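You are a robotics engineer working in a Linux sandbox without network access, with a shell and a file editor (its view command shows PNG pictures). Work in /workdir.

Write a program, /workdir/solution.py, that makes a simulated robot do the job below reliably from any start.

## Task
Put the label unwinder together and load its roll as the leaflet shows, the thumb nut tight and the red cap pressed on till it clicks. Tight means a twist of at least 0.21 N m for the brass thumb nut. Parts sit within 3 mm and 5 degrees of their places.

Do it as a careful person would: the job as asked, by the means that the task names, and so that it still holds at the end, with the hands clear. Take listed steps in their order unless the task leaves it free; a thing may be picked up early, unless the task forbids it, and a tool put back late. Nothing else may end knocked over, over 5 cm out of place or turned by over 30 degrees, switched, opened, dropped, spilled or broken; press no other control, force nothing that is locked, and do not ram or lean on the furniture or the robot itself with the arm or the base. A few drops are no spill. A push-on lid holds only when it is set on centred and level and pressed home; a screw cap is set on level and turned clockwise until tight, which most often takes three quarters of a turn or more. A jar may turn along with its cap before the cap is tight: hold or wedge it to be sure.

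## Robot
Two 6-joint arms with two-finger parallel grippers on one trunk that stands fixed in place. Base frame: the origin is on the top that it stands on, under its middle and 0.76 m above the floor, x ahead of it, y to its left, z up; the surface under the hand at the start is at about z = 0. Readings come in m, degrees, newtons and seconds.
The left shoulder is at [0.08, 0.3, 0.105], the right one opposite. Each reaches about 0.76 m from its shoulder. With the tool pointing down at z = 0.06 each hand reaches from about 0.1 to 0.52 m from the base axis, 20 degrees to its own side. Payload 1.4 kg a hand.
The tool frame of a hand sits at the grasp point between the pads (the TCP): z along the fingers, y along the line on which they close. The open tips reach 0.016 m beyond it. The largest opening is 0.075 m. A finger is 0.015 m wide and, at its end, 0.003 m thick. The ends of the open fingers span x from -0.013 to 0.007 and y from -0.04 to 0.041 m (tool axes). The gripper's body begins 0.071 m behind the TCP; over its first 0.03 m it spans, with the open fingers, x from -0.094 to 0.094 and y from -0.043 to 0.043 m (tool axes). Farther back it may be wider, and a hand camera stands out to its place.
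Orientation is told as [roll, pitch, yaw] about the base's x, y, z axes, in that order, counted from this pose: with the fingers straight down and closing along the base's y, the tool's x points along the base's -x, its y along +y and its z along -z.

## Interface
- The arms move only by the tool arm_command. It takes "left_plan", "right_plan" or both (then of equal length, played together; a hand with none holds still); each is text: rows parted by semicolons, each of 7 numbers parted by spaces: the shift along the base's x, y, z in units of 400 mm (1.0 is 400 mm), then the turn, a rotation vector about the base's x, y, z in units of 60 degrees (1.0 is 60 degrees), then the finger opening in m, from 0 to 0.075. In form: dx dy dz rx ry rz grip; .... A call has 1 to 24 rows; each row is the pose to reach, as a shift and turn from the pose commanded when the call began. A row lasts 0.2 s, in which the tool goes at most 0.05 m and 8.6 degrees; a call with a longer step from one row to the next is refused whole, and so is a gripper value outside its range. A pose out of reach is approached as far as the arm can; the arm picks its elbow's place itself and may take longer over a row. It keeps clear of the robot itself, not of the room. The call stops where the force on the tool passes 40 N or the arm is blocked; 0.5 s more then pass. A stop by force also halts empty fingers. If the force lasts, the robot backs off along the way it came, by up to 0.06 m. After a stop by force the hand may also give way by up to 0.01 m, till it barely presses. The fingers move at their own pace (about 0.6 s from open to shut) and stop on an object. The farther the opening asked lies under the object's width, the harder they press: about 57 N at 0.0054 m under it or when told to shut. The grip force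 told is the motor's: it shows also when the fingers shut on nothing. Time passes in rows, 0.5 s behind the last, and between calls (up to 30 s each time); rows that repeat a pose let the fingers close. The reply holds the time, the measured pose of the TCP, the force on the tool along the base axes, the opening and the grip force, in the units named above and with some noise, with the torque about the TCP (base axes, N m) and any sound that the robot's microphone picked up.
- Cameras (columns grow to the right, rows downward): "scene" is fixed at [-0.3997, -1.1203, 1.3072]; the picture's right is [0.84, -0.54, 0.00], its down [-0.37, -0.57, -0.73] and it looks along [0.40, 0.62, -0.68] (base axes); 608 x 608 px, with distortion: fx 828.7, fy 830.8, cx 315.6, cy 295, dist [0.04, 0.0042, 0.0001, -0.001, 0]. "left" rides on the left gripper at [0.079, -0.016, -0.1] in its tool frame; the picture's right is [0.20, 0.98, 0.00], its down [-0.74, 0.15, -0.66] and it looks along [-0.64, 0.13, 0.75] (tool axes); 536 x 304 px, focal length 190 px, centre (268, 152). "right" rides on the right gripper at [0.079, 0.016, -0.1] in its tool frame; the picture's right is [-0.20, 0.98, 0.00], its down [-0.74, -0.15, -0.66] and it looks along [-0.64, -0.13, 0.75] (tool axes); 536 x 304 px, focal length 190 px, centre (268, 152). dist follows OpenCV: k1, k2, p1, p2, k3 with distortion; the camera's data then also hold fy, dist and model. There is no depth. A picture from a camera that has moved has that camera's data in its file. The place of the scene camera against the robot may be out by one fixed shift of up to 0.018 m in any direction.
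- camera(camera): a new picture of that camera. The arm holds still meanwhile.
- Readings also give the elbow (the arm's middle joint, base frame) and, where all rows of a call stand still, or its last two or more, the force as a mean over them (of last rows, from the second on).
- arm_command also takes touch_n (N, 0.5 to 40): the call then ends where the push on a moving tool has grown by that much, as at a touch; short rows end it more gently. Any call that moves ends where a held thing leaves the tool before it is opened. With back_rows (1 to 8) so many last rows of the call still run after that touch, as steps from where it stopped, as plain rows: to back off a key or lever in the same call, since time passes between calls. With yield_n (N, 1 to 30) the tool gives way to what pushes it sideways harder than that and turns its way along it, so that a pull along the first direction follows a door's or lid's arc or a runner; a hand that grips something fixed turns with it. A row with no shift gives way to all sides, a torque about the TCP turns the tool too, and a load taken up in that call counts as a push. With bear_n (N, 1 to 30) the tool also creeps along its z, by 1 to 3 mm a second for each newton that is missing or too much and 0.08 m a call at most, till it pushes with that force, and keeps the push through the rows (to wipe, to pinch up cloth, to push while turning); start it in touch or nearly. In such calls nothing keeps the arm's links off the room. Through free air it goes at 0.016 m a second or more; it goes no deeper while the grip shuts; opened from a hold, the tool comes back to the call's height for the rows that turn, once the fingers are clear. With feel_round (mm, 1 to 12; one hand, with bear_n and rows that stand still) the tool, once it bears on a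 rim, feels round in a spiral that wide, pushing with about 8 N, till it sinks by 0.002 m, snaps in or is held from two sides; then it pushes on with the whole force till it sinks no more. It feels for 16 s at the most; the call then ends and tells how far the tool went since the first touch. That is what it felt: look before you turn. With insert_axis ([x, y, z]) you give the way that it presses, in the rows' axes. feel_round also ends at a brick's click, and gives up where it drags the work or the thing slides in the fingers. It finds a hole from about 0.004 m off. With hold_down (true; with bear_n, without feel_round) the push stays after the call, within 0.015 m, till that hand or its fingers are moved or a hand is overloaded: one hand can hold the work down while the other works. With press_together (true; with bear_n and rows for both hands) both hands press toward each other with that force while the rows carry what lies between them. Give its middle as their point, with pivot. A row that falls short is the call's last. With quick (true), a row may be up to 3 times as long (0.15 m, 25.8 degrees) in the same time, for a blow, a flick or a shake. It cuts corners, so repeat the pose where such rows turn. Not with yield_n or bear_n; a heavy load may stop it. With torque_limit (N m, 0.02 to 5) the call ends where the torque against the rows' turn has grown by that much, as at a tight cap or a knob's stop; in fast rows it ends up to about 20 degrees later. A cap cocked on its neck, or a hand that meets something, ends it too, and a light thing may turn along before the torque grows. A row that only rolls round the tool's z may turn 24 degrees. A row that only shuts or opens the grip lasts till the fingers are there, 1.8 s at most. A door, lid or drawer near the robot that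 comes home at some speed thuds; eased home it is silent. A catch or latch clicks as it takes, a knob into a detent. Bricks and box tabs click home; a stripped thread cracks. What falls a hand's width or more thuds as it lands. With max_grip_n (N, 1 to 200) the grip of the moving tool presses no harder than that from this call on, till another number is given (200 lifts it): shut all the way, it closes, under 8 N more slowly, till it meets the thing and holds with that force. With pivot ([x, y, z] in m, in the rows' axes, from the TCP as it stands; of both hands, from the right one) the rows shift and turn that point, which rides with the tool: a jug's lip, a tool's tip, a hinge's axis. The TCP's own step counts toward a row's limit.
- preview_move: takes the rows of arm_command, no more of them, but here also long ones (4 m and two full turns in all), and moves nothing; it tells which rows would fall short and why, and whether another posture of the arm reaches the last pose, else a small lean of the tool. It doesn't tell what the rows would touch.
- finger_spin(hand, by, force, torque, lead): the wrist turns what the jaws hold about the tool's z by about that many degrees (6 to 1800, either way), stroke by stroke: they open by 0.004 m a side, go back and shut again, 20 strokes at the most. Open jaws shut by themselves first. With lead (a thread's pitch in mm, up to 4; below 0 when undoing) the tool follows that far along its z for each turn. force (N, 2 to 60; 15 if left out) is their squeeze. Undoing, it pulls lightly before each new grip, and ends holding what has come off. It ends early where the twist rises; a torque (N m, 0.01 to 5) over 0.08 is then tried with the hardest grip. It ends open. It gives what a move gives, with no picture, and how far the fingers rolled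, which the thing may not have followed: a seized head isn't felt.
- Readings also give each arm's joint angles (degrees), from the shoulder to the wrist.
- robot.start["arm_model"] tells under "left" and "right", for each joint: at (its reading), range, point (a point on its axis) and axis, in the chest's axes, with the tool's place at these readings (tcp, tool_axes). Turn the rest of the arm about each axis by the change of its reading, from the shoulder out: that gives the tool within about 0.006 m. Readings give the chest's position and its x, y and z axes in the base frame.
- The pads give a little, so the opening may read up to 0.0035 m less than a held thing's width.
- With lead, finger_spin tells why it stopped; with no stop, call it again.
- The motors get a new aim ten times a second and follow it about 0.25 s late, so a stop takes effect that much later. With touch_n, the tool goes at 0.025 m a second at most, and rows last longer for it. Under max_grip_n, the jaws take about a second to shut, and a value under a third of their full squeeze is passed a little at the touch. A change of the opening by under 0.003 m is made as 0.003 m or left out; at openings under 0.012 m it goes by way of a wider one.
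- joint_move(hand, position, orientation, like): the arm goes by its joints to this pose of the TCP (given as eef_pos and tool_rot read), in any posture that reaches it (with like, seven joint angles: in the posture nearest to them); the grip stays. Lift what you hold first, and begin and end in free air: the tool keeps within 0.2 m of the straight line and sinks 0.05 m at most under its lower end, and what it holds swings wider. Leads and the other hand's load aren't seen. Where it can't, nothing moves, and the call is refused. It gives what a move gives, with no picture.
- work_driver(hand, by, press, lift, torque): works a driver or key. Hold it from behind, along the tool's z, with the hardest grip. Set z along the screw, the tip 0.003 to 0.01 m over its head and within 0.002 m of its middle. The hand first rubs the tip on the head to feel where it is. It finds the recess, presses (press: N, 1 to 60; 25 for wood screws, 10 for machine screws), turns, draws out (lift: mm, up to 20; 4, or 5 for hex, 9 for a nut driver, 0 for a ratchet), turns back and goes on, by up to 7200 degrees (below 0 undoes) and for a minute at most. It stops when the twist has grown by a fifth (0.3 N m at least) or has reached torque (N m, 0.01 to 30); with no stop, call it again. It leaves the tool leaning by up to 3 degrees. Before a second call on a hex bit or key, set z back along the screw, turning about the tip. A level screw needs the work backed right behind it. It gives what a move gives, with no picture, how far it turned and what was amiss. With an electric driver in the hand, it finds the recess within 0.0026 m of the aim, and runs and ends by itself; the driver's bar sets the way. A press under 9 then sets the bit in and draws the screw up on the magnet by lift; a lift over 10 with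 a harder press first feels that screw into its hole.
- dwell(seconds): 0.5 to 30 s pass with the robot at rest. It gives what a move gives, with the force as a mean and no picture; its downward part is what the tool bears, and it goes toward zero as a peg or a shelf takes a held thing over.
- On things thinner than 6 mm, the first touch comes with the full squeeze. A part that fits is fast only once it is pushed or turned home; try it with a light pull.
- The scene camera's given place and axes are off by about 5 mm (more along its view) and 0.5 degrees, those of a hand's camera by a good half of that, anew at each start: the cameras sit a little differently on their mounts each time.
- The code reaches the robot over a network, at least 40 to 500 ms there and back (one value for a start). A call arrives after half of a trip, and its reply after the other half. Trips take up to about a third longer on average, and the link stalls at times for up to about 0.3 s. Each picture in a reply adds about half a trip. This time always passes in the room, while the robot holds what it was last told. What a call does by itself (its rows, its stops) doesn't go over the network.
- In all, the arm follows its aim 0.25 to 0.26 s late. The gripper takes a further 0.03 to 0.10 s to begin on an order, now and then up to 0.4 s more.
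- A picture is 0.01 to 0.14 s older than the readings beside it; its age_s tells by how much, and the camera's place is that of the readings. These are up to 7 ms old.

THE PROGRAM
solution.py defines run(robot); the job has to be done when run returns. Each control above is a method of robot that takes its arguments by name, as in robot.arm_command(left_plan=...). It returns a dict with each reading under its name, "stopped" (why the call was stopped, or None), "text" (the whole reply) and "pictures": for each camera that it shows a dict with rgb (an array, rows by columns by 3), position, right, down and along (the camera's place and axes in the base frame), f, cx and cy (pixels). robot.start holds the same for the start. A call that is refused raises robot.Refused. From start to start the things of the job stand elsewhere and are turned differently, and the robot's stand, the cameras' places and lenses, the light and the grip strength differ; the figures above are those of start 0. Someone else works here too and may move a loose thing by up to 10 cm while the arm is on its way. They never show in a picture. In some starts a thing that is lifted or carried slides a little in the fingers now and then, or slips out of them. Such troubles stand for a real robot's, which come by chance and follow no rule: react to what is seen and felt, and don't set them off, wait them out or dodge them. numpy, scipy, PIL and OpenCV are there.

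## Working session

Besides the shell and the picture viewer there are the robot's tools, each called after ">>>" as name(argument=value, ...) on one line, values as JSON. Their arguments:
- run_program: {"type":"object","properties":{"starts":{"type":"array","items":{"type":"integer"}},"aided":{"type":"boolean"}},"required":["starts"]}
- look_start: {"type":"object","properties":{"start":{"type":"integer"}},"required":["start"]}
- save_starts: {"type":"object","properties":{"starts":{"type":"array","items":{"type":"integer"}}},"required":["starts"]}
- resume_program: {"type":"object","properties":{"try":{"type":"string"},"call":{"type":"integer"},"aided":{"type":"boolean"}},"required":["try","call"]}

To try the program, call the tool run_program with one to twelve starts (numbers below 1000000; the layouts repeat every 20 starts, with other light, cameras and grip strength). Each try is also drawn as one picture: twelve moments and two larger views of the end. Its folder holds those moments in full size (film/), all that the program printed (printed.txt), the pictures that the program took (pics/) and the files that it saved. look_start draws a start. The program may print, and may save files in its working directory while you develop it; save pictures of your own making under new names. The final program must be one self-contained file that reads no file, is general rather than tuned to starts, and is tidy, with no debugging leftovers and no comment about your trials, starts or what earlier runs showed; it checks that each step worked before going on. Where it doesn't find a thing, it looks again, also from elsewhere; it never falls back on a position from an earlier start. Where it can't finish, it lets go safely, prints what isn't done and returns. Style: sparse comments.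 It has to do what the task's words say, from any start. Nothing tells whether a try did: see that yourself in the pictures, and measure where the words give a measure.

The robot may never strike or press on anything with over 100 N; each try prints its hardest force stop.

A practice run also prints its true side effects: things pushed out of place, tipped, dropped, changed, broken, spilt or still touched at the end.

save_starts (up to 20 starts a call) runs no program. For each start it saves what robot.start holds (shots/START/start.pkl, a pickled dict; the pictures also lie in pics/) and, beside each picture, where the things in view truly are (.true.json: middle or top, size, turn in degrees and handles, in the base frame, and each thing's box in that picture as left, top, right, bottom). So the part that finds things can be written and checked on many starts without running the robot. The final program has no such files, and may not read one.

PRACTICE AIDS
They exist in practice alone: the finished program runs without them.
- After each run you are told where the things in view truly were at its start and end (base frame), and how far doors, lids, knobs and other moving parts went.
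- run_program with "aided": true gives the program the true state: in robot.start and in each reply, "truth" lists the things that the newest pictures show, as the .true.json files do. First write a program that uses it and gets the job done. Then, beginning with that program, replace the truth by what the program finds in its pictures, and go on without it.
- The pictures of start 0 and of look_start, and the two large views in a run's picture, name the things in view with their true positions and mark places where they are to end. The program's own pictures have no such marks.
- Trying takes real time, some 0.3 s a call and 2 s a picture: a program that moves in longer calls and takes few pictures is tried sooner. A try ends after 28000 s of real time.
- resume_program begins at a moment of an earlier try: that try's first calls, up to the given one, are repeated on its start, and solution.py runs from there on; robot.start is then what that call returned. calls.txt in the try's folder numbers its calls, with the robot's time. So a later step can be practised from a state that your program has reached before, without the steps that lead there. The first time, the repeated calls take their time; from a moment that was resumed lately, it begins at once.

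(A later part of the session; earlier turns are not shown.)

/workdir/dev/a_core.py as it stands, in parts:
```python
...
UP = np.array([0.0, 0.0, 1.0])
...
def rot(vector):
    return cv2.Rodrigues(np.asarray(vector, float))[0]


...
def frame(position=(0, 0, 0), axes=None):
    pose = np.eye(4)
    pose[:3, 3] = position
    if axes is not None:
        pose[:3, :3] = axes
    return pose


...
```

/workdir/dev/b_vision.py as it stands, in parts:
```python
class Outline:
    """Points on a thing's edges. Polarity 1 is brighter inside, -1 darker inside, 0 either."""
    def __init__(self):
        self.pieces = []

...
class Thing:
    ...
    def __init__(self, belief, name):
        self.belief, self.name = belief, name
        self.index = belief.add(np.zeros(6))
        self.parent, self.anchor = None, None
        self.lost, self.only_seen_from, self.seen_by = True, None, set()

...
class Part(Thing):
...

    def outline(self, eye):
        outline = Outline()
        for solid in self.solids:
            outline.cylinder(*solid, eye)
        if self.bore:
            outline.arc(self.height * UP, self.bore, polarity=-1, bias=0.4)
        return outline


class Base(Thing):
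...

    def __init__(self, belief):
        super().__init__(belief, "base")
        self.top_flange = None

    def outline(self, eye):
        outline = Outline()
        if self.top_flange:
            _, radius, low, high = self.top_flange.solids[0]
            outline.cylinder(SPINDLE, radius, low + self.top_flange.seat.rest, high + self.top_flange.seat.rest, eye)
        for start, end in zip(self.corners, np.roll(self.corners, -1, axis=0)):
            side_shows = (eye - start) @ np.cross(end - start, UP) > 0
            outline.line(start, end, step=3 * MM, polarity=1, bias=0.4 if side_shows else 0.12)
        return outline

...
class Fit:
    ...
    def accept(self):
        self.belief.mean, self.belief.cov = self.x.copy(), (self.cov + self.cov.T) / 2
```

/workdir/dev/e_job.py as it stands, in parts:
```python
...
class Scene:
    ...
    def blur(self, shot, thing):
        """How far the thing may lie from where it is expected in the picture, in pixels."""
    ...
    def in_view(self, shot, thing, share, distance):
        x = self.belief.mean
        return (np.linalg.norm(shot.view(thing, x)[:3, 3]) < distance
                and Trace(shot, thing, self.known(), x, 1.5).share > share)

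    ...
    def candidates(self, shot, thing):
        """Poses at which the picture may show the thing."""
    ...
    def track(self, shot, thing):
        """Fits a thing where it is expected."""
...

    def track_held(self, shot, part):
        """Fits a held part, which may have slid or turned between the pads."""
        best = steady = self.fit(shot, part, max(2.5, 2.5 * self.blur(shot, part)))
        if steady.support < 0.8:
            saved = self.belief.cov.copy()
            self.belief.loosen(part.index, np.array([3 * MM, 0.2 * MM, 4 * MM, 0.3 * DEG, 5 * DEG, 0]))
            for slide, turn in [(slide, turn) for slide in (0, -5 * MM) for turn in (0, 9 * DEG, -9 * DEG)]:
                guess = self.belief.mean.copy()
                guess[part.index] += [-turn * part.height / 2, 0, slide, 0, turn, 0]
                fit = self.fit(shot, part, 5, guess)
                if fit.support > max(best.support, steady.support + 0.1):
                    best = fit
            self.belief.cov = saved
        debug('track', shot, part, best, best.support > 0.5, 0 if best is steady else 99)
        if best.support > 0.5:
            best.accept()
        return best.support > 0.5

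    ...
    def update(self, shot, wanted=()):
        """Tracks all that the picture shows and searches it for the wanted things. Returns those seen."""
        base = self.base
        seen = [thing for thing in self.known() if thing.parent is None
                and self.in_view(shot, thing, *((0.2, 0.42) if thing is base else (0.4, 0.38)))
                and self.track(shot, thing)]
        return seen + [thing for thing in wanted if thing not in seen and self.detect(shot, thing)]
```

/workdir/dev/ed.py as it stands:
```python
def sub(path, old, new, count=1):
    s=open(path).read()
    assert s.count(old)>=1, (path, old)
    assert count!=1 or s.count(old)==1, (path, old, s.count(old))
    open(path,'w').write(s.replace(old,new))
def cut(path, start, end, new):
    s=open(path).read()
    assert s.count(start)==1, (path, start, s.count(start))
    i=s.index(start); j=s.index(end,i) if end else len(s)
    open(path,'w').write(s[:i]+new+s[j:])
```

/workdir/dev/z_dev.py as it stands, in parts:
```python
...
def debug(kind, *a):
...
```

```bash
cd /workdir/dev && cat z_dev.py x0.py ed.py sum.sh brief.sh replay.py
```

```text
import pickle, time
np.set_printoptions(suppress=True, linewidth=200)
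TRUE = {'base': 'unwinder base', 'label roll': 'blank label roll', 'thumb nut': 'brass thumb nut', 'red cap': 'red post cap'}
DEV = {'T': {}, 'n': 0, 'draw': True, 'log': [], 'k': 0}


import builtins
def print(*a):
    with open('debug.txt', 'a') as f: builtins.print(*a, file=f)
    if str(a[0]).startswith(('Not done', 'The unwinder')): builtins.print(*a)


class Logged:
    def __init__(s, robot):
        s.r = robot; s.start = robot.start; s.Refused = robot.Refused; DEV['log'].append(('start', {}, robot.start)); s.note(robot.start)
    def note(s, o):
        for t in o.get('truth') or []: DEV['T'][t['name']] = t
    def __getattr__(s, name):
        if name.startswith('__') or name == 'r': raise AttributeError(name)
        def call(**k):
            o = getattr(s.r, name)(**k); DEV['n'] += 1; s.note(o)
            DEV['log'].append((name, k, o if name != 'camera' else {**o, 'pictures': {c: {a: b for a, b in p.items() if a != 'rgb'} for c, p in o['pictures'].items()}}))
            opts = {a: (np.round(b, 3).tolist() if not isinstance(b, (str, bool)) else b) for a, b in k.items() if not a.endswith('_plan')}
            if name != 'camera' and (o['stopped'] or opts or o.get('heard')):
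                h = k.get('hand') or ('left' if 'left_plan' in k else 'right')
                extra = [l for l in o['text'].split('\n') if l.strip() and not l.startswith(('left_', 'right_', 't:', 'chest', 'left joints', 'right joints', 'stopped in'))]
                print('#%d' % DEV['n'], name, opts, 't', o['t'], 'F', o[h + '_ft_force'], 'M', o[h + '_wrist_torque'], 'op', o[h + '_opening'], o[h + '_finger_force'], 'STOP', o['stopped'], extra)
            return o
        return call
    def __getstate__(s): return {}


def mm(v): return (np.asarray(v) * 1e3).round(1)


def debug(kind, *a):
    n = '#%d' % DEV['n']
    if kind in ('track', 'adopt', 'peg'):
        shot, thing, fit, good, reach = a; P = thing.pose(fit.x); t = DEV['T'].get(TRUE.get(thing.name, thing.name))
        print(n, kind, thing.name, 'OK' if good else 'FAIL', 'sup %.2f sh %.2f su %.1f re %.1f' % (fit.support, fit.share, fit.surprise, reach), mm(P[:3, 3]), 'true', t and t['centre'], t and t.get('tilt', ''), *(['inhand', mm(thing.local(fit.x)[:3, 3]), (fit.x[thing.index[3:5]] / DEG).round(1)] if isinstance(thing.parent, Hand) else []))
        if DEV['draw'] and (not good or thing.parent is not None):
            k = 3; im = cv2.resize((255 * (shot.rgb[:, :, ::-1] / 255) ** .7).astype(np.uint8), None, fx=k, fy=k, interpolation=cv2.INTER_CUBIC)
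            for th, tr in [(thing, fit.trace)]:
                for p, e, st in zip(shot.pixels(apply(shot.view(th, fit.x), tr.points)), tr.misses(fit.x), tr.strength):
                    cv2.circle(im, tuple(int(v) for v in np.round((p * k - .5) * 16)), 12, (0, 255, 0) if abs(e) < .9 and st > 2 else (0, 0, 255), -1, cv2.LINE_AA, 4)
            cv2.imwrite('fit_%03d_%s.jpg' % (DEV['n'], thing.name.split()[-1]), im)
    elif kind == 'grasp':
        hand, part, goal = a; print(n, 'grasp miss (tool)', mm((inverse(goal) @ hand.pose())[:3, 3]), (rotvec((inverse(goal) @ hand.pose())[:3, :3]) / DEG).round(1), 'F', hand.reading('ft_force'))
    elif kind == 'held':
        hand, part = a; x = hand.belief.mean; print(n, 'held', part.name, mm(part.local(x)[:3, 3]), 'dx', mm(x[part.index[:3]]), (x[part.index[3:]] / DEG).round(1), 'op', hand.opening, hand.reading('finger_force'), 'F', hand.reading('ft_force'))
    elif kind in ('aim', 'low'):
        hand, part, top = a; P = part.pose(); print(n, kind, part.name, mm(P[:3, 3] - top), 'tilt', (P[:2, 2] / DEG).round(1), 'F', hand.reading('ft_force'), 'op', hand.opening)
    else:
        print(n, kind, *[v.round(3) if isinstance(v, np.ndarray) else round(v, 2) if isinstance(v, float) else v for v in a])


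def flatten(o, memo=None):
    memo = {} if memo is None else memo
    if isinstance(o, Logged): return ('@robot',)
    if type(o).__name__ in OWN:
        if id(o) in memo: return ('@ref', id(o))
        memo[id(o)] = 1
        return ('@obj', id(o), type(o).__name__, {k: flatten(v, memo) for k, v in o.__dict__.items()})
    if type(o) in (list, set, tuple): return ('@seq', type(o).__name__, [flatten(v, memo) for v in o])
    if isinstance(o, dict): return ('@dict', [(flatten(k, memo), flatten(v, memo)) for k, v in o.items()])
    return ('@val', tuple(o) if isinstance(o, Seat) else o)


def unflatten(f, robot, memo):
    if f[0] == '@robot': return robot
    if f[0] == '@ref': return memo[f[1]]
    if f[0] == '@obj':
        o = memo[f[1]] = object.__new__(globals()[f[2]])
        for k, v in f[3].items(): o.__dict__[k] = unflatten(v, robot, memo)
        return o
    if f[0] == '@seq': return {'list': list, 'set': set, 'tuple': tuple}[f[1]](unflatten(v, robot, memo) for v in f[2])
    if f[0] == '@dict': return {unflatten(k, robot, memo): unflatten(v, robot, memo) for k, v in f[1]}
    return f[1]


OWN = {'Job', 'Hand', 'Scene', 'Belief', 'Chain', 'ArmErrors', 'Posture', 'Part', 'Base', 'Thing'}


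def checkpoint(job, name):
    print('CHECKPOINT', name, DEV['n']); pickle.dump((DEV['n'], flatten(job)), open('state_%s.pkl' % name, 'wb'))


def restore(robot, path):
    DEV['n'], f = pickle.load(open(path, 'rb')); job = unflatten(f, robot, {})
    for old, new in zip(job.scene.parts, Scene(Belief()).parts):
        old.__dict__.update({k: v for k, v in new.__dict__.items() if k not in ('belief', 'index', 'parent', 'anchor', 'lost', 'only_seen_from', 'home', 'seen_by', 'taken_from')})
    return job


def run(robot):
    try: experiment(Logged(robot))
    finally: pickle.dump(DEV['log'], open('log.pkl', 'wb')); print('cpu', time.process_time())


def experiment(robot):
    Job(robot).run()
def sub(path, old, new, count=1):
    s=open(path).read()
    assert s.count(old)>=1, (path, old)
    assert count!=1 or s.count(old)==1, (path, old, s.count(old))
    open(path,'w').write(s.replace(old,new))
def cut(path, start, end, new):
    s=open(path).read()
    assert s.count(start)==1, (path, start, s.count(start))
    i=s.index(start); j=s.index(end,i) if end else len(s)
    open(path,'w').write(s[:i]+new+s[j:])
#!/bin/bash
# one compact summary per run folder
for d in /workdir/runs/$1_start*; do echo "== $(basename $d): $(grep -E ' plan ' $d/debug.txt | sed -E "s/.*\('(.).*', ([0-9]+)\)/\1\2/; s/.*None/-/" | tr '\n' ' ') | $(grep ' height ' $d/debug.txt | awk '{printf "%.0f ", $NF}') | re99 $(grep -c 're 99' $d/debug.txt) fails $(grep -c 'track.*FAIL' $d/debug.txt) feel $(grep -c feel_round $d/debug.txt)"; grep -B1 -E "Setback|Traceback|Not done" $d/debug.txt | awk '/^#/{n=$1} /Setback|Traceback|Not done/{print "   " n, $0}' | cut -c1-140 | head -${2:-12}; done
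#!/bin/bash
# usage: brief.sh run [width]
grep -E "Setback|plan |spots|height |idle|^#[0-9]+ nut [0-9]|heard|STOP [^N]|feel_round|Not done|assembled|Traceback|Error|re 99|^cpu" /workdir/runs/$1/debug.txt | grep -v "torque_limit\|heard: snap\|^cpu" | sed -E 's/ tilt \[.*F/ F/; s/.insert_axis.: \[[^]]*\]//; s/; the commanded pose.*//' | cut -c1-${2:-150}
# usage: replay.py run [max_calls]; feeds a run's logged replies to the current build until the calls differ
import sys, os, pickle, cv2, glob
run=sys.argv[1]; top=int(sys.argv[2]) if len(sys.argv)>2 else 10**9
log=pickle.load(open(f'/workdir/runs/{run}/log.pkl','rb'))
pics=sorted(f for f in glob.glob(f'/workdir/runs/{run}/pics/*.png') if not os.path.basename(f).startswith('000'))
os.makedirs('/tmp/rp',exist_ok=True); os.chdir('/tmp/rp')
class Done(BaseException): pass
class Fake:
    start=log[0][2]; n=0; p=0
    class Refused(Exception): pass
    def __getattr__(s,name):
        def call(**k):
            s.n+=1
            if s.n>=len(log) or s.n>top or log[s.n][0]!=name or any(a.endswith('_plan') and a not in log[s.n][1] for a in k): print('DIVERGED at',s.n,name); raise Done
            o=log[s.n][2]
            if name=='camera':
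                o['pictures'][k['camera']]['rgb']=cv2.imread(pics[s.p])[:,:,::-1]; s.p+=1
            return o
        return call
exec(open('/workdir/solution.py').read())
print=builtins.print
try: Job(Logged(Fake())).run()
except Done: pass
```

```bash
cd /workdir/runs/019_start4 && ls | head -150 | tr '\n' ' '; grep -nE "base|blue|Setback|aim|low|feel" debug.txt | sed -n '30,130p' | cut -c1-210
```

```text
calls.txt debug.txt film film.png fit_034_collar.jpg fit_036_collar.jpg fit_039_collar.jpg fit_041_collar.jpg fit_043_collar.jpg fit_053_collar.jpg fit_056_collar.jpg fit_088_flange.jpg fit_090_flange.jpg fit_093_flange.jpg fit_110_flange.jpg fit_132_flange.jpg fit_134_flange.jpg fit_137_flange.jpg fit_139_flange.jpg fit_141_flange.jpg fit_143_flange.jpg fit_145_flange.jpg fit_147_flange.jpg fit_151_flange.jpg fit_155_flange.jpg fit_159_flange.jpg fit_163_flange.jpg fit_165_flange.jpg fit_167_flange.jpg fit_169_flange.jpg fit_173_flange.jpg fit_177_flange.jpg fit_181_flange.jpg fit_185_flange.jpg fit_187_flange.jpg fit_189_flange.jpg fit_191_flange.jpg fit_195_flange.jpg fit_199_flange.jpg fit_202_flange.jpg fit_212_roll.jpg fit_229_roll.jpg fit_231_roll.jpg fit_234_roll.jpg fit_236_roll.jpg fit_238_roll.jpg fit_240_roll.jpg fit_242_roll.jpg fit_244_roll.jpg fit_248_roll.jpg fit_251_roll.jpg fit_267_flange.jpg fit_269_flange.jpg fit_271_flange.jpg fit_293_flange.jpg fit_295_flange.jpg fit_298_flange.jpg fit_300_flange.jpg fit_302_flange.jpg fit_304_flange.jpg fit_306_flange.jpg fit_316_flange.jpg fit_319_flange.jpg fit_329_nut.jpg fit_331_nut.jpg fit_334_base.jpg fit_340_base.jpg fit_344_base.jpg fit_349_base.jpg fit_353_base.jpg fit_358_base.jpg fit_364_base.jpg fit_378_base.jpg fit_380_nut.jpg fit_382_nut.jpg fit_384_base.jpg fit_388_base.jpg fit_391_nut.jpg log.pkl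 pics printed.txt solution.py state_brake.pkl state_hub.pkl state_label.pkl state_top.pkl 94:#75 plan blue hub flange None
96:#81 track blue hub flange OK sup 0.93 sh 0.99 su 3.4 re 3.0 [288.8 141.9   3.1] true [0.3, 0.146, 0.017] 0
98:#84 track blue hub flange OK sup 0.88 sh 0.94 su 3.2 re 2.5 [288.6 142.    3.5] true [0.3, 0.146, 0.017] 0
99:#86 track blue hub flange OK sup 0.89 sh 0.92 su 1.9 re 2.5 [288.5 141.7   3.7] true [0.3, 0.146, 0.017] 0
102:#88 track blue hub flange OK sup 0.86 sh 0.89 su 0.1 re 0.0 [288.2 141.4   3.7] true [0.3, 0.146, 0.017] 0 inhand [-0.5 -0.  20.9] [0. 0.]
103:#88 held blue hub flange [-0.5 -0.  20.9] dx [-0.1 -0.  -0.1] [0. 0. 0.] op 0.0232 28.0 F [0.6 0.  0.4]
104:#90 track blue hub flange OK sup 0.85 sh 0.89 su 1.2 re 0.0 [287.9 144.   58.7] true [0.3, 0.148, 0.072] 0 inhand [-0.5 -0.  20.9] [-0.1  0.1]
105:#90 held blue hub flange [-0.5 -0.  20.9] dx [-0.1 -0.  -0.1] [-0.1  0.1  0. ] op 0.0232 28.3 F [ 1.  -0.1 -0.3]
106:#93 track blue hub flange OK sup 0.82 sh 0.89 su 2.0 re 0.0 [180.4   1.5  59.3] true [0.193, 0.006, 0.073] 1 inhand [-0.5 -0.1 20.8] [0. 0.]
107:#106 track base OK sup 1.00 sh 0.77 su 2.0 re 2.8 [ 325.5 -200.8    0. ] true [0.299, -0.199, 0.053] 0
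108:#106 cand blue hub flange 0.73 [0.214 0.003 0.004] False
109:#106 cand blue hub flange 0.28 [ 0.431 -0.151  0.004] False
110:#106 cand blue hub flange 0.27 [ 0.517 -0.098  0.004] False
111:#106 track blue hub flange OK sup 0.88 sh 1.00 su 3.3 re 14.0 [183.2   1.8   2.6] true [0.188, 0.003, 0.013] 0
112:#106 plan blue hub flange ('right', 10)
113:#108 track blue hub flange OK sup 0.94 sh 1.00 su 2.6 re 2.7 [183.1   1.8   3. ] true [0.188, 0.003, 0.013] 0
114:#110 track blue hub flange FAIL sup 0.21 sh 0.96 su 2.5 re 2.5 [183.1   1.8   3. ] true [0.146, 0.055, 0.013] 0
115:Setback: the blue hub flange is not where it was.
116:#116 cand blue hub flange 0.75 [0.134 0.054 0.004] False
117:#116 cand blue hub flange 0.32 [-0.008  0.     0.004] False
118:#116 cand blue hub flange 0.31 [ 0.307 -0.171  0.014] False
119:#116 adopt blue hub flange OK sup 0.91 sh 1.00 su 1.0 re 3.0 [133.9  52.8   2. ] true [0.146, 0.055, 0.013] 0
120:#119 track blue hub flange OK sup 0.85 sh 1.00 su 2.4 re 2.5 [133.3  52.2   1.7] true [0.146, 0.055, 0.013] 0
121:#119 plan blue hub flange ('right', 10)
122:#124 track base OK sup 1.00 sh 0.31 su 2.0 re 3.4 [ 296.7 -201.5    0. ] true [0.299, -0.199, 0.053] 0
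123:#124 track blue hub flange OK sup 0.88 sh 1.00 su 1.2 re 14.0 [141.   53.4   2.6] true [0.146, 0.055, 0.013] 0
124:#126 track blue hub flange OK sup 0.93 sh 1.00 su 2.8 re 2.5 [140.9  53.3   2.8] true [0.146, 0.055, 0.013] 0
125:#128 track blue hub flange OK sup 0.95 sh 0.96 su 0.7 re 2.5 [139.3  54.5   2.9] true [0.146, 0.055, 0.013] 0
126:#130 track blue hub flange OK sup 0.87 sh 0.90 su 2.6 re 2.5 [139.1  54.4   2.9] true [0.146, 0.055, 0.013] 0
130:#132 track blue hub flange OK sup 0.90 sh 0.86 su 0.9 re 0.0 [142.7  53.6   2.9] true [0.148, 0.054, 0.013] 0 inhand [ 0.4 -0.4 18.6] [0.2 0. ]
131:#132 held blue hub flange [ 0.4 -0.4 18.6] dx [ 0.1 -0.4  0.2] [0.2 0.  0. ] op 0.0232 28.5 F [ 0.2 -0.3 -0.2]
132:#134 track blue hub flange OK sup 0.89 sh 0.86 su 0.7 re 0.0 [141.9  51.3  58.4] true [0.147, 0.052, 0.068] 1 inhand [ 0.4 -0.4 18.6] [0.2 0.1]
133:#134 held blue hub flange [ 0.4 -0.4 18.6] dx [ 0.1 -0.4  0.2] [0.2 0.1 0. ] op 0.0232 28.5 F [ 0.6  0.3 -1.4]
134:#137 track base OK sup 1.00 sh 0.26 su 2.6 re 2.5 [ 295.2 -203.     0. ] true [0.299, -0.199, 0.053] 0
135:#137 track blue hub flange OK sup 0.76 sh 0.85 su 2.1 re 0.0 [ 330.8 -195.3  134.5] true [0.337, -0.191, 0.145] 1 inhand [ 0.5 -0.3 18.5] [0.2 0.1]
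136:#137 aim blue hub flange [ 1.5 -0.1 27.5] tilt [-0.3 -0.2] F [-0.3 -0.6  0.8] op 0.023
137:#139 track base OK sup 1.00 sh 0.25 su 1.1 re 2.5 [ 295.2 -202.9    0. ] true [0.299, -0.199, 0.053] 0
138:#139 track blue hub flange OK sup 0.77 sh 0.85 su 1.3 re 0.0 [ 330.4 -196.6  117.7] true [0.337, -0.192, 0.128] 0 inhand [ 0.5 -0.3 18.5] [0.1 0.1]
139:#139 aim blue hub flange [ 1.2 -1.4 10.7] tilt [0.  0.2] F [1.1 0.  1.1] op 0.023
140:#141 track base OK sup 1.00 sh 0.25 su 2.5 re 2.5 [ 295.2 -202.9    0. ] true [0.299, -0.199, 0.053] 0
141:#141 track blue hub flange OK sup 0.78 sh 0.85 su 1.1 re 0.0 [ 330.4 -196.   112.9] true [0.337, -0.191, 0.123] 0 inhand [ 0.6 -0.3 18.5] [0.1 0.1]
142:#141 aim blue hub flange [ 1.2 -0.9  5.9] tilt [0.  0.1] F [ 1.5  0.4 -0.1] op 0.023
143:#143 track base OK sup 1.00 sh 0.25 su 1.9 re 2.5 [ 295.2 -202.8    0. ] true [0.299, -0.199, 0.053] 0
144:#143 track blue hub flange OK sup 0.78 sh 0.85 su 1.0 re 0.0 [ 329.5 -195.7  111.2] true [0.336, -0.191, 0.121] 0 inhand [ 0.6 -0.3 18.5] [0.1 0.1]
145:#143 aim blue hub flange [ 0.3 -0.7  4.2] tilt [0.  0.1] F [ 1.5  0.1 -0.4] op 0.023
146:#145 track base OK sup 1.00 sh 0.25 su 0.7 re 2.5 [ 295.1 -202.8    0. ] true [0.299, -0.199, 0.053] 0
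147:#145 track blue hub flange OK sup 0.76 sh 0.85 su 0.7 re 0.0 [ 329.6 -195.7  111.1] true [0.336, -0.191, 0.121] 0 inhand [ 0.7 -0.3 18.5] [0.1 0.1]
148:#145 aim blue hub flange [ 0.3 -0.7  4.1] tilt [0.  0.1] F [ 1.1 -0.1 -0.1] op 0.023
149:#147 track base OK sup 1.00 sh 0.25 su 0.6 re 2.5 [ 295.1 -202.8    0. ] true [0.299, -0.199, 0.053] 0
150:#147 track blue hub flange OK sup 0.76 sh 0.85 su 0.7 re 0.0 [ 329.3 -194.8  111.3] true [0.336, -0.19, 0.121] 0 inhand [ 0.7 -0.3 18.5] [0.1 0.1]
151:#147 aim blue hub flange [0.1 0.2 4.3] tilt [ 0. -0.] F [ 0.  -0.3 -0.3] op 0.023
152:#149 arm_command {'bear_n': 5, 'insert_axis': [-0.104, -0.025, -0.994], 'feel_round': 4} t 219.4 F [-0.5, 1.0, 7.5] M [0.0, -0.01, -0.05] op 0.023 27.5 STOP None ['the right tool went since the first touch:
154:#151 track blue hub flange OK sup 0.83 sh 0.85 su 0.6 re 0.0 [ 331.4 -196.   109.7] true [0.338, -0.191, 0.12] 2 inhand [ 0.7 -0.3 18.5] [0.1 0.1]
155:#151 low blue hub flange [ 2.2 -1.  81.7] tilt [-1.7 -1.5] F [-1.1 -0.1  1.6] op 0.023
156:#153 arm_command {'bear_n': 5, 'insert_axis': [-0.103, -0.023, -0.994], 'feel_round': 4} t 241.0 F [-0.2, 0.6, 6.3] M [0.03, 0.04, -0.02] op 0.023 28.3 STOP None ['the right tool went since the first touch:
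158:#155 track blue hub flange OK sup 0.82 sh 0.85 su 1.1 re 0.0 [ 332.1 -196.5  109.3] true [0.338, -0.191, 0.12] 2 inhand [ 0.7 -0.3 18.5] [0.1 0.1]
159:#155 low blue hub flange [ 2.8 -1.5 81.3] tilt [-0.  -1.4] F [-1.5 -0.5  2.1] op 0.023
160:#157 arm_command {'bear_n': 5, 'insert_axis': [-0.103, -0.023, -0.994], 'feel_round': 4} t 262.4 F [-1.9, 1.2, 7.9] M [0.01, 0.02, 0.02] op 0.023 28.0 STOP None ['the right tool went since the first touch: 
162:#159 track blue hub flange OK sup 0.81 sh 0.85 su 1.1 re 0.0 [ 333.3 -198.   109.2] true [0.34, -0.193, 0.119] 2 inhand [ 0.8 -0.3 18.5] [0.1 0.2]
163:#159 low blue hub flange [ 4.1 -3.  81.2] tilt [ 0.3 -1.3] F [-2.6  0.2  2.1] op 0.023
164:Setback: the blue hub flange did not go on.
165:#163 track base OK sup 1.00 sh 0.28 su 1.6 re 2.5 [ 295.2 -202.8    0. ] true [0.299, -0.199, 0.053] 0
166:#163 track blue hub flange OK sup 0.85 sh 0.85 su 0.9 re 0.0 [ 332.1 -197.9  133.1] true [0.339, -0.193, 0.143] 1 inhand [ 0.8 -0.3 18.5] [0.1 0.2]
167:#163 aim blue hub flange [ 2.8 -2.9 26.1] tilt [-0.6  0.8] F [1.6 0.4 0.2] op 0.023
168:#165 track base OK sup 1.00 sh 0.28 su 0.7 re 2.5 [ 295.2 -202.8    0. ] true [0.299, -0.199, 0.053] 0
169:#165 track blue hub flange OK sup 0.85 sh 0.85 su 1.0 re 0.0 [ 327.5 -195.4  117.9] true [0.335, -0.19, 0.128] 1 inhand [ 0.8 -0.3 18.5] [0.1 0.3]
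170:#165 aim blue hub flange [-1.9 -0.4 10.9] tilt [0.4 0.1] F [-0.4  0.1 -0.7] op 0.023
171:#167 track base OK sup 1.00 sh 0.28 su 0.8 re 2.5 [ 295.2 -202.8    0. ] true [0.299, -0.199, 0.053] 0
172:#167 track blue hub flange OK sup 0.87 sh 0.85 su 0.8 re 0.0 [ 329.8 -194.5  115.2] true [0.337, -0.19, 0.125] 0 inhand [ 0.8 -0.3 18.5] [0.1 0.3]
173:#167 aim blue hub flange [0.4 0.6 8.2] tilt [-0.3 -0.1] F [0.6 0.  0.6] op 0.023
174:#169 track base OK sup 1.00 sh 0.28 su 1.7 re 2.5 [ 295.2 -202.9    0. ] true [0.299, -0.199, 0.053] 0
175:#169 track blue hub flange OK sup 0.83 sh 0.86 su 0.7 re 0.0 [ 329.  -194.7  112.4] true [0.336, -0.19, 0.122] 0 inhand [ 0.7 -0.4 18.5] [0.1 0.3]
176:#169 aim blue hub flange [-0.4  0.4  5.4] tilt [-0.2 -0. ] F [1.6 0.7 0.8] op 0.023
177:#171 arm_command {'bear_n': 5, 'insert_axis': [-0.103, -0.026, -0.994], 'feel_round': 4} t 291.2 F [-0.9, 1.8, 9.2] M [-0.03, -0.04, -0.02] op 0.023 27.9 STOP None ['the right tool went since the first touc
179:#173 track blue hub flange OK sup 0.83 sh 0.86 su 0.9 re 0.0 [ 329.3 -195.1  109.6] true [0.336, -0.189, 0.12] 2 inhand [ 0.7 -0.4 18.5] [0.1 0.4]
180:#173 low blue hub flange [-0.  -0.  81.6] tilt [-0.3 -1.6] F [-1.4  0.5  2.1] op 0.023
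181:#175 arm_command {'bear_n': 5, 'insert_axis': [-0.104, -0.024, -0.994], 'feel_round': 4} t 312.8 F [-0.1, -1.4, 5.3] M [0.01, 0.02, -0.02] op 0.023 27.6 STOP None ['the right tool went since the first touch
183:#177 track blue hub flange OK sup 0.85 sh 0.86 su 1.2 re 0.0 [ 330.6 -195.5  109.6] true [0.337, -0.191, 0.12] 1 inhand [ 0.8 -0.4 18.5] [0.1 0.4]
184:#177 low blue hub flange [ 1.3 -0.4 81.6] tilt [-2.  -0.5] F [-1.5 -0.8  3. ] op 0.023
185:#179 arm_command {'bear_n': 5, 'insert_axis': [-0.102, -0.025, -0.994], 'feel_round': 4} t 334.2 F [-0.3, 0.4, 5.9] M [0.05, -0.01, -0.03] op 0.023 26.8 STOP None ['the right tool went since the first touch
187:#181 track blue hub flange OK sup 0.81 sh 0.86 su 1.2 re 0.0 [ 332.1 -197.5  109.3] true [0.339, -0.193, 0.12] 1 inhand [ 0.8 -0.3 18.4] [0.1 0.4]
188:#181 low blue hub flange [ 2.8 -2.4 81.3] tilt [-0.8 -1.5] F [-1.2  0.4  2.9] op 0.023
189:Setback: the blue hub flange did not go on.
190:#185 track base OK sup 1.00 sh 0.28 su 1.0 re 2.5 [ 295.3 -202.9    0. ] true [0.299, -0.199, 0.053] 0
191:#185 track blue hub flange OK sup 0.82 sh 0.86 su 1.0 re 0.0 [ 330.4 -196.9  133.4] true [0.337, -0.192, 0.143] 1 inhand [ 0.8 -0.4 18.4] [0.1 0.5]
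192:#185 aim blue hub flange [ 1.  -1.9 26.4] tilt [-0.1  0.1] F [-1.3 -0.1 -0.9] op 0.023
193:#187 track base OK sup 1.00 sh 0.27 su 1.0 re 2.5 [ 295.3 -202.9    0. ] true [0.299, -0.199, 0.053] 0
194:#187 track blue hub flange OK sup 0.82 sh 0.86 su 1.0 re 0.0 [ 330.4 -195.1  119.3] true [0.337, -0.19, 0.129] 1 inhand [ 0.7 -0.4 18.4] [0.1 0.5]
195:#187 aim blue hub flange [ 1.  -0.  12.3] tilt [0.  0.1] F [1.8 0.5 1.6] op 0.023
196:#189 track base OK sup 1.00 sh 0.28 su 0.7 re 2.5 [ 295.3 -202.9    0. ] true [0.299, -0.199, 0.053] 0
197:#189 track blue hub flange OK sup 0.84 sh 0.86 su 1.0 re 0.0 [ 328.9 -194.3  112.7] true [0.336, -0.189, 0.123] 2 inhand [ 0.7 -0.4 18.4] [0.2 0.5]
198:#189 aim blue hub flange [-0.5  0.8  5.7] tilt [0.3 0.2] F [ 0.6 -0.2 -0.2] op 0.023
199:#191 track base OK sup 1.00 sh 0.28 su 1.4 re 2.5 [ 295.3 -202.9    0. ] true [0.299, -0.199, 0.053] 0
200:#191 track blue hub flange OK sup 0.84 sh 0.86 su 1.0 re 0.0 [ 329.1 -194.5  111.3] true [0.336, -0.189, 0.121] 1 inhand [ 0.7 -0.4 18.4] [0.2 0.6]
201:#191 aim blue hub flange [-0.3  0.6  4.3] tilt [0.1 0.1] F [1.  0.4 0.4] op 0.023
202:#193 arm_command {'bear_n': 5, 'insert_axis': [-0.103, -0.025, -0.994], 'feel_round': 4} t 362.6 F [-2.0, 0.0, 4.3] M [0.04, -0.03, -0.04] op 0.023 26.7 STOP None ['the right tool went since the first touch
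204:#195 track blue hub flange OK sup 0.85 sh 0.86 su 1.4 re 99.0 [ 329.6 -198.   110.5] true [0.337, -0.192, 0.12] 2 inhand [ 2.1 -0.2 17.2] [0.3 0.8]
205:#195 low blue hub flange [ 0.2 -2.9 82.5] tilt [-2.3 -1.8] F [-0.5 -0.1  3. ] op 0.023
206:#197 arm_command {'bear_n': 5, 'insert_axis': [-0.103, -0.022, -0.994], 'feel_round': 4} t 381.6 F [-0.3, 0.1, 0.1] M [0.01, -0.03, -0.02] op 0.023 27.0 STOP stopped in row 2 (right hand): it sank and bears
208:#199 track blue hub flange OK sup 0.78 sh 0.79 su 2.2 re 0.0 [ 325.1 -196.3   30.2] true [0.333, -0.191, 0.04] 3 inhand [ 1.9 -0.1 17.4] [0.5 0.9]
209:#199 low blue hub flange [-4.3 -1.2  2.2] tilt [-3.7  0.4] F [0.1 0.4 3.5] op 0.023
```

View /workdir/runs/019_start4/fit_147_flange.jpg

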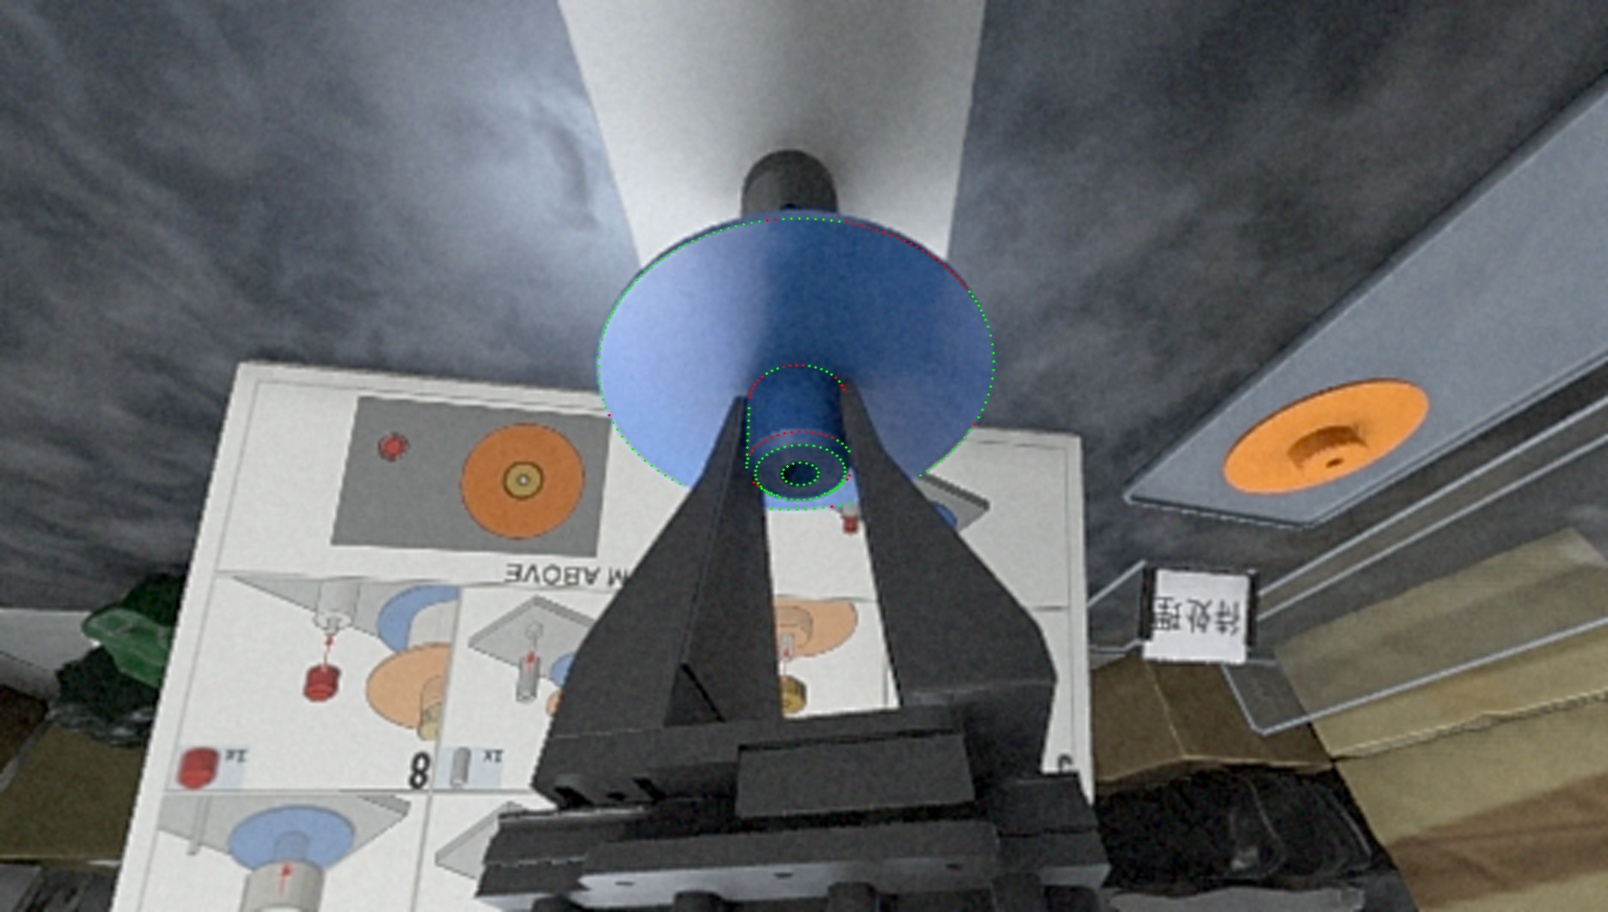

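```bash
cd /workdir/dev && ls old old/v3; diff old/v3/e_job.py e_job.py | head -150
```

```text
old:
a_core.py
b_vision.py
c_find.py
d_hand.py
e_job.py
f_run.py
v3
z_dev.py

old/v3:
a_core.py
b_vision.py
c_find.py
d_hand.py
e_job.py
f_run.py
z_dev.py
18c18
<         self.base = Base(belief, "base")
---
>         self.base = Base(belief)
20c20
<                            Seat(SPINDLE, 0.107, 0.022, PLATE_TOP))
---
>                            Seat(SPINDLE, 0.107, 0.029, PLATE_TOP))
68c68
<     def coloured_right(self, shot, part, x):
---
>     def coloured_right(self, shot, part, x, bleached):
71c71,110
<         return seen.sum() < 2 or part.looks_right(np.median(shot.sample(shot.pixels(points[None, seen]))[0], axis=0))
---
>         colours = shot.sample(shot.pixels(points[None]))[0, seen]
>         return seen.sum() < 2 or part.looks_right(np.median(colours, axis=0), bleached)
> 
>     def convincing(self, shot, thing, fit, expected_here):
>         if thing is self.base:
>             enough = fit.support > 0.7 if expected_here else fit.support > 0.9 and fit.share > 0.55
>         elif self.coloured_right(shot, thing, fit.x, bleached=False):
>             enough = fit.support > (0.5 if expected_here else 0.68)
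>         else:
>             enough = (fit.support > (0.65 if expected_here else 0.85)
>                       and self.coloured_right(shot, thing, fit.x, bleached=True))
>         return enough and fit.surprise < 5
> 
>     def candidates(self, shot, thing):
>         """Poses at which the picture may show the thing."""
>         if thing is self.base:
>             return plate_candidates(shot)
>         floors = {TRAY_FLOOR} | {top for top, _ in self.ledges(np.zeros((1, 3)), thing)}
>         places = np.vstack([ground_points(shot, floor + thing.height, 1.5) - thing.height * UP for floor in floors])
>         tops = np.max([np.where(inside, top, TRAY_FLOOR) for top, inside in self.ledges(places, thing)]
>                       + [np.full(len(places), TRAY_FLOOR)], axis=0)
>         eye, poses = shot.camera(self.belief.mean)[:3, 3], []
>         others = [other for other in self.known() if other is not thing and other.parent is not shot.hand]
>         for score, place in part_candidates(shot, thing, places[np.abs(places[:, 2] - tops) < 0.1 * MM]):
>             taken = False
>             for other in others:
>                 face, local_eye = apply(inverse(other.pose()), [place + thing.height * UP, eye])
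>                 taken |= any(behind_cylinder(face[None], local_eye, *solid)[0] for solid in other.solids)
>             debug('cand', thing.name, score, place, taken)
>             if score > 0.42 and not taken:
>                 poses.append(frame(place))
>         return poses
> 
>     def ledges(self, places, part):
>         """The plate and the flanges on it, each as its height and which of the places lie over it."""
>         if not self.base.lost:
>             yield PLATE_TOP, self.base.distance(places) == 0
>             for flange in self.flanges:
>                 if flange.parent is self.base and flange is not part:
>                     yield flange.seat.rest + 3 * MM, level_gap(places, flange.position()) < flange.radius
76,78c115,127
<         fit = self.fit(shot, thing, reach)
<         good = fit.support > 0.85 if thing is self.base else fit.support > 0.6 and self.coloured_right(shot, thing, fit.x)
<         good = good and fit.surprise < 5
---
>         sure, fit = reach < 6, self.fit(shot, thing, reach)
>         if fit.surprise > 4 and fit.support > 0.75:
>             self.belief.loosen(thing.index[:3], np.array([3, 3, 0 if thing is self.base else 2]) * MM)
>             fit = self.fit(shot, thing, reach)
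>         if not sure and not self.convincing(shot, thing, fit, sure):
>             for pose in self.candidates(shot, thing):
>                 shift = (pose[:3, 3] - thing.position()) @ thing.anchor[:3, :3]
>                 if np.linalg.norm(shift) < 0.07:
>                     guess = self.belief.mean.copy()
>                     guess[thing.index[:2]] += shift[:2]
>                     fit = max(fit, self.fit(shot, thing, 12 if thing is self.base else 4, guess),
>                               key=lambda option: option.support)
>         good = self.convincing(shot, thing, fit, sure)
82,83c131
<             eye = shot.camera(fit.x)[:3, 3]
<             if thing.only_seen_from is not None and np.linalg.norm(eye - thing.only_seen_from) > 0.025:
---
>             if thing.only_seen_from is None or np.linalg.norm(shot.camera(fit.x)[:3, 3] - thing.only_seen_from) > 0.025:
85c133,134
<         elif fit.support < 0.35 and fit.share > 0.6:
---
>                 thing.seen_by.add(shot.hand.side)
>         elif fit.support < 0.35 and fit.share > 0.6 and sure:
117c166
<         heights = np.arange(part.seat.rest + 0.5 * MM, part.seat.peg[2] + 2 * MM, MM)
---
>         heights = np.arange(part.seat.rest, part.seat.peg[2] + 2 * MM, MM)
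119,120c168,169
<         fit = fit_at(max(heights[[0] + likely], key=lambda height: fit_at(height).support))
<         good = fit.support > 0.55 and self.coloured_right(shot, part, fit.x)
---
>         fit = fit_at(heights[max([0] + likely, key=lambda i: fit_at(heights[i]).support + 0.08 * (i == 0))])
>         good = fit.support > 0.55 and self.coloured_right(shot, part, fit.x, bleached=True)
122,124c171
<         if good:
<             return part.local(fit.x)[2, 3]
<         return None
---
>         return part.local(fit.x)[2, 3] if good else None
129,130c176,182
<     def adopt(self, shot, thing, options, enough):
<         """Takes the first of some (pose, shift, spin, reach) for a lost thing that the picture bears out."""
---
>     def settle(self, part):
>         self.mount(part, part.seat.rest)
>         if part in self.flanges:
>             self.base.top_flange = part
> 
>     def adopt(self, shot, thing, poses, reach):
>         """Takes the first of the poses for a lost thing that the picture bears out."""
132,133c184,188
<         for pose, shift, spin, reach in options:
<             thing.put(pose, shift, 0.0, spin)
---
>         for pose in poses:
>             if thing is self.base:
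>                 thing.put(pose, [0.04, 0.04, 0], spin=10 * DEG)
>             else:
>                 thing.put(pose, [0.04, 0.04, 2.5 * MM])
135,136c190,192
<             debug('adopt', shot, thing, fit, enough(fit), reach)
<             if enough(fit) and fit.surprise < 5:
---
>             good = self.convincing(shot, thing, fit, False)
>             debug('adopt', shot, thing, fit, good, reach)
>             if good:
144,147c200,206
<     def detect_base(self, shot):
<         base, wide = self.base, ([0.04, 0.04, 0], 10 * DEG)
<         options = [(pose, *wide, 12) for pose in plate_candidates(shot)]
<         if not self.adopt(shot, base, options, lambda fit: fit.support > 0.92 and fit.share > 0.6):
---
>     def detect(self, shot, thing):
>         base = self.base
>         if thing is not base:
>             return self.adopt(shot, thing, self.candidates(shot, thing), 3)
>         ways = [frame(axes=rot(UP * turn)) for turn in (0, np.pi)]
>         options = [pose @ way for pose in self.candidates(shot, base) for way in ways[:2 if base.top_flange else 1]]
>         if not self.adopt(shot, base, options, 12):
149c208
<         poses, scores = [base.pose() @ frame(axes=rot(UP * turn)) for turn in (0, np.pi)], []
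---
>         poses, scores = [base.pose() @ way for way in ways], []
157,171c216
<         return abs(scores[1] - scores[0]) > 0.12 and self.adopt(
<             shot, base, [(poses[np.argmax(scores)], *wide, 2)], lambda fit: fit.support > 0.85)
< 
<     def detect_part(self, shot, part):
<         eye, options = shot.camera(self.belief.mean)[:3, 3], []
<         others = [other for other in self.known() if other is not part and other.parent is not shot.hand]
```

```bash
cd /workdir/dev && for r in 016 017 018 019; do ./sum.sh $r 6; done 2>/dev/null | cut -c1-170; grep -h "track base" /workdir/runs/019_start*/debug.txt | awk '{print $8}' | sort -n | uniq -c | head -20
```

```text
== 016_start12:  |  | re99  fails  feel 
== 017_start2:  |  | re99  fails  feel 
== 017_start3:  |  | re99  fails  feel 
== 017_start4:  |  | re99  fails  feel 
== 017_start5:  |  | re99  fails  feel 
== 017_start7:  |  | re99  fails  feel 
== 017_start9:  |  | re99  fails  feel 
== 018_start11: r0 r0 - r0 r0 - r0 r0 r10 r0  | 16 28 30 73 97 90 28 80  | re99 1 fails 1 feel 0
   #31 Setback: the brake collar is not where it was.
== 018_start14: r5 r5 l5 r5  | 15 27  | re99 2 fails 1 feel 1
   #30 Setback: the brake collar is not where it was.
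   #138 Setback: no hand pose to set the label roll down.
   #140 Setback: no hand pose to set the label roll down.
   #142 Setback: no hand pose to set the label roll down.
   #144 Setback: no hand pose to set the label roll down.
   #146 Setback: no hand pose to set the label roll down.
== 018_start15: r0  | 15  | re99 0 fails 63 feel 0
   #93 Setback: the blue hub flange was not found.
   #139 Setback: the blue hub flange was not found.
   #183 Setback: the blue hub flange was not found.
   #228 Setback: the blue hub flange was not found.
   #272 Setback: the blue hub flange was not found.
   #364 Setback: the blue hub flange was not found.
== 018_start16: r0 l10 r0 l10 r0 r10 r0  | 18 15 27 30 73 97 89 27 80  | re99 0 fails 18 feel 0
   #187 Setback: the base is not where it was.
   #205 Setback: the base is not where it was.
== 018_start18: r0 - r0 r15 - r0 r10 r20 r20 r0  | 18 29 29 72 97 90 29 81  | re99 5 fails 1 feel 0
   #390 Setback: the guide roller is not where it was.
   #421 Setback: the guide roller was not found.
   #453 Setback: the guide roller was not found.
   #486 Setback: the guide roller was not found.
== 018_start19: r0 l10 r0 l10 r0 r0 r0  | 15 28 30 73 98 90 30 80  | re99 0 fails 0 feel 1
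== 018_start3: r0 l15 r5 l15 r0 r20 r0  | 17 27 29 72 97 89 28 79  | re99 4 fails 4 feel 0
== 018_start4: r5 - r5 r5 - r5 r5 r10  | 18 29 30 72 97 89  | re99 6 fails 9 feel 0
   #406 Setback: the guide roller slipped out of the fingers.
   #485 Setback: the guide roller was not found.
   #556 Setback: the guide roller was not found.
   #625 Setback: the guide roller was not found.
   #695 Setback: the guide roller was not found.
   #763 Setback: the guide roller was not found.
== 019_start0: r10 l0 r10 l0 r10 r15 r10 r10  | 14 26 29 72 97 88 27 78  | re99 0 fails 1 feel 0
   #387 Setback: the red cap is not where it was.
== 019_start1: r0 l0 r5 l0 r0 r0 r0  | 14 27 30 72 95 88 26 78  | re99 3 fails 0 feel 0
== 019_start10: r0 l20 r0 l20 r0 r0 r0  | 14 27 30 72 97 88 26 78  | re99 0 fails 1 feel 0
== 019_start12: r0 r0 r15 r5 r5 - r5 r5 r10 r0  | 15 27 30 72 97 89 27 78  | re99 3 fails 1 feel 0
   #30 Setback: the brake collar is not where it was.
   #139 Setback: the label roll slipped out of the fingers.
== 019_start13: r0 l15 r0 l10 r0 r0 r0  | 15 27 29 72 97 89 27 79  | re99 0 fails 1 feel 1
== 019_start14: r10 l10 r10 r10 l10 r10 r0 r0  | 14 27 29 72 97 88 26 78  | re99 3 fails 1 feel 0
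   #94 Setback: the blue hub flange slipped out of the fingers.
   #117 Setback: the label roll slipped out of the fingers.
== 019_start15: r0 l15 r0 l15 r0 r0 r0  | 15 27 29 72 98 89 26 78  | re99 0 fails 0 feel 0
== 019_start17: r0 l20 r15 l20 r0 r20 r0  | 14 26 30 72 97 88 26 78  | re99 1 fails 3 feel 0
== 019_start4: r10 - r10 r10 r10 r10 - r10 r10 r10  | 14 27 29 72  | re99 5 fails 11 feel 8
   #110 Setback: the blue hub flange is not where it was.
   #159 Setback: the blue hub flange did not go on.
   #181 Setback: the blue hub flange did not go on.
   #213 Setback: the label roll slipped out of the fingers.
   #334 Setback: the base is not where it was.
   #340 Setback: the base is not where it was.
== 019_start6: r0 l15 r0 l15 r0 r10 r10 r0  | 14 26 29 72 98 89 27 78  | re99 3 fails 6 feel 0
   #197 Setback: the base is not where it was.
   #201 Setback: the base is not where it was.
   #342 Setback: the guide roller is not where it was.
== 019_start8: r0 l0 r5 l0 r0 r15 r10  | 14 27 29 72 98 88 26 78  | re99 4 fails 0 feel 0
      1 0.20
      1 0.21
      3 0.22
      4 0.23
      7 0.24
      8 0.25
      1 0.26
      2 0.27
      8 0.28
      3 0.29
      2 0.30
      3 0.31
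      3 0.32
      5 0.33
      4 0.34
      7 0.35
      9 0.36
      5 0.37
      5 0.38
      9 0.39
```

```bash
cd /workdir/dev && mkdir -p old/v4 && cp a_core.py b_vision.py c_find.py d_hand.py e_job.py f_run.py z_dev.py old/v4/ && python3 - <<'E'
from ed import *
cut('b_vision.py', '''    def __init__(self, belief):
        super().__init__(belief, "base")''', '''        for start, end in zip(self.corners''', '''    def outline(self, eye):
        outline = Outline()
''')
sub('e_job.py', 'self.base = Base(belief)', 'self.base, self.landmark = Base(belief, "base"), None')
sub('e_job.py', '''        if part in self.flanges:
            self.base.top_flange = part
''', '''        if part is self.collar or part in self.flanges:
            self.landmark = part
''')
sub('e_job.py', '''        ways = [frame(axes=rot(UP * turn)) for turn in (0, np.pi)]
        options = [pose @ way for pose in self.candidates(shot, base) for way in ways[:2 if base.top_flange else 1]]
''', '''        ways = [frame(axes=rot(UP * turn)) for turn in (0, np.pi)]
        options = [pose @ way for pose in self.candidates(shot, base) for way in ways[:2 if self.landmark else 1]]
''')
sub('e_job.py', '''    def track_held(self, shot, part):''', '''    def track_landmark(self, shot):
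        """Fits the collar or flange on the spindle, which pins the base down where little of its plate shows."""
        part = self.landmark
        if part is None or self.base.lost or not self.in_view(shot, part, 0.12, 0.3):
            return False
        fit = self.fit(shot, part, np.clip(2.5 * self.blur(shot, part), 2.5, 6))
        good = fit.support > 0.6 and fit.surprise < 4
        debug('track', shot, part, fit, good, 77)
        if good:
            fit.accept()
        return good

    def track_held(self, shot, part):''')
sub('e_job.py', '''                and self.track(shot, thing)]
''', '''                and self.track(shot, thing)]
        if self.track_landmark(shot) and base not in seen:
            seen.append(base)
''')
E
./mk.sh x0.py && time python3 replay.py 019_start4 400 | grep -E "re 77|aim|DIVER|base FAIL|Setback" | cut -c1-170 | head -90
```

```text
#39 aim brake collar [ 2.1  0.3 27.6] tilt [-0.4 -0.1] F [2.1 1.1 1.5] op 0.033
#41 aim brake collar [-0.9 -0.6  8. ] tilt [0.4 0.2] F [0.9 0.5 1.7] op 0.033
#43 aim brake collar [ 0.  -0.1  7.3] tilt [0.1 0.1] F [ 0.4  0.9 -0.2] op 0.033
Setback: the blue hub flange is not where it was.
#137 track brake collar OK sup 0.94 sh 0.72 su 2.6 re 77.0 [ 328.1 -195.4   14. ] true [0.333, -0.191, 0.02] 0
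#137 aim blue hub flange [ 3.1  0.2 27.6] tilt [-0.4 -0.2] F [-0.3 -0.6  0.8] op 0.023
#139 track brake collar OK sup 0.87 sh 0.61 su 1.3 re 77.0 [ 327.9 -195.4   14.4] true [0.333, -0.191, 0.02] 0
#139 aim blue hub flange [ 2.9 -1.1 10.7] tilt [-0.1  0.2] F [1.1 0.  1.1] op 0.023
#141 track brake collar OK sup 0.86 sh 0.58 su 1.0 re 77.0 [ 327.9 -195.3   14.9] true [0.333, -0.191, 0.02] 0
#141 aim blue hub flange [ 2.8 -0.6  5.9] tilt [-0.1  0. ] F [ 1.5  0.4 -0.1] op 0.023
#143 track brake collar OK sup 0.79 sh 0.56 su 1.1 re 77.0 [ 327.9 -195.3   15.1] true [0.333, -0.191, 0.02] 0
#143 aim blue hub flange [ 2.  -0.4  4.3] tilt [-0.1  0.1] F [ 1.5  0.1 -0.4] op 0.023
#145 track brake collar OK sup 0.84 sh 0.56 su 0.6 re 77.0 [ 327.9 -195.3   15.4] true [0.333, -0.191, 0.02] 0
#145 aim blue hub flange [ 2.  -0.3  4.2] tilt [-0.1  0.1] F [ 1.1 -0.1 -0.1] op 0.023
#147 track brake collar OK sup 0.79 sh 0.56 su 1.1 re 77.0 [ 327.8 -195.3   15.5] true [0.333, -0.191, 0.02] 0
#147 aim blue hub flange [1.9 0.6 4.5] tilt [-0.1 -0.1] F [ 0.  -0.3 -0.3] op 0.023
DIVERGED at 151 arm_command
real	0m14.136s
user	0m15.399s
sys	0m0.298s
```

```bash
cd /tmp/rp && python3 -c "
import cv2
a=cv2.imread('fit_147_collar.jpg')[90:300,680:920]; b=cv2.imread('fit_137_collar.jpg')[90:300,680:920]
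import numpy as np
cv2.imwrite('/tmp/v.png',cv2.resize(np.hstack([a,b]),None,fx=3,fy=3,interpolation=cv2.INTER_CUBIC))"
```

```text
(no output)
```

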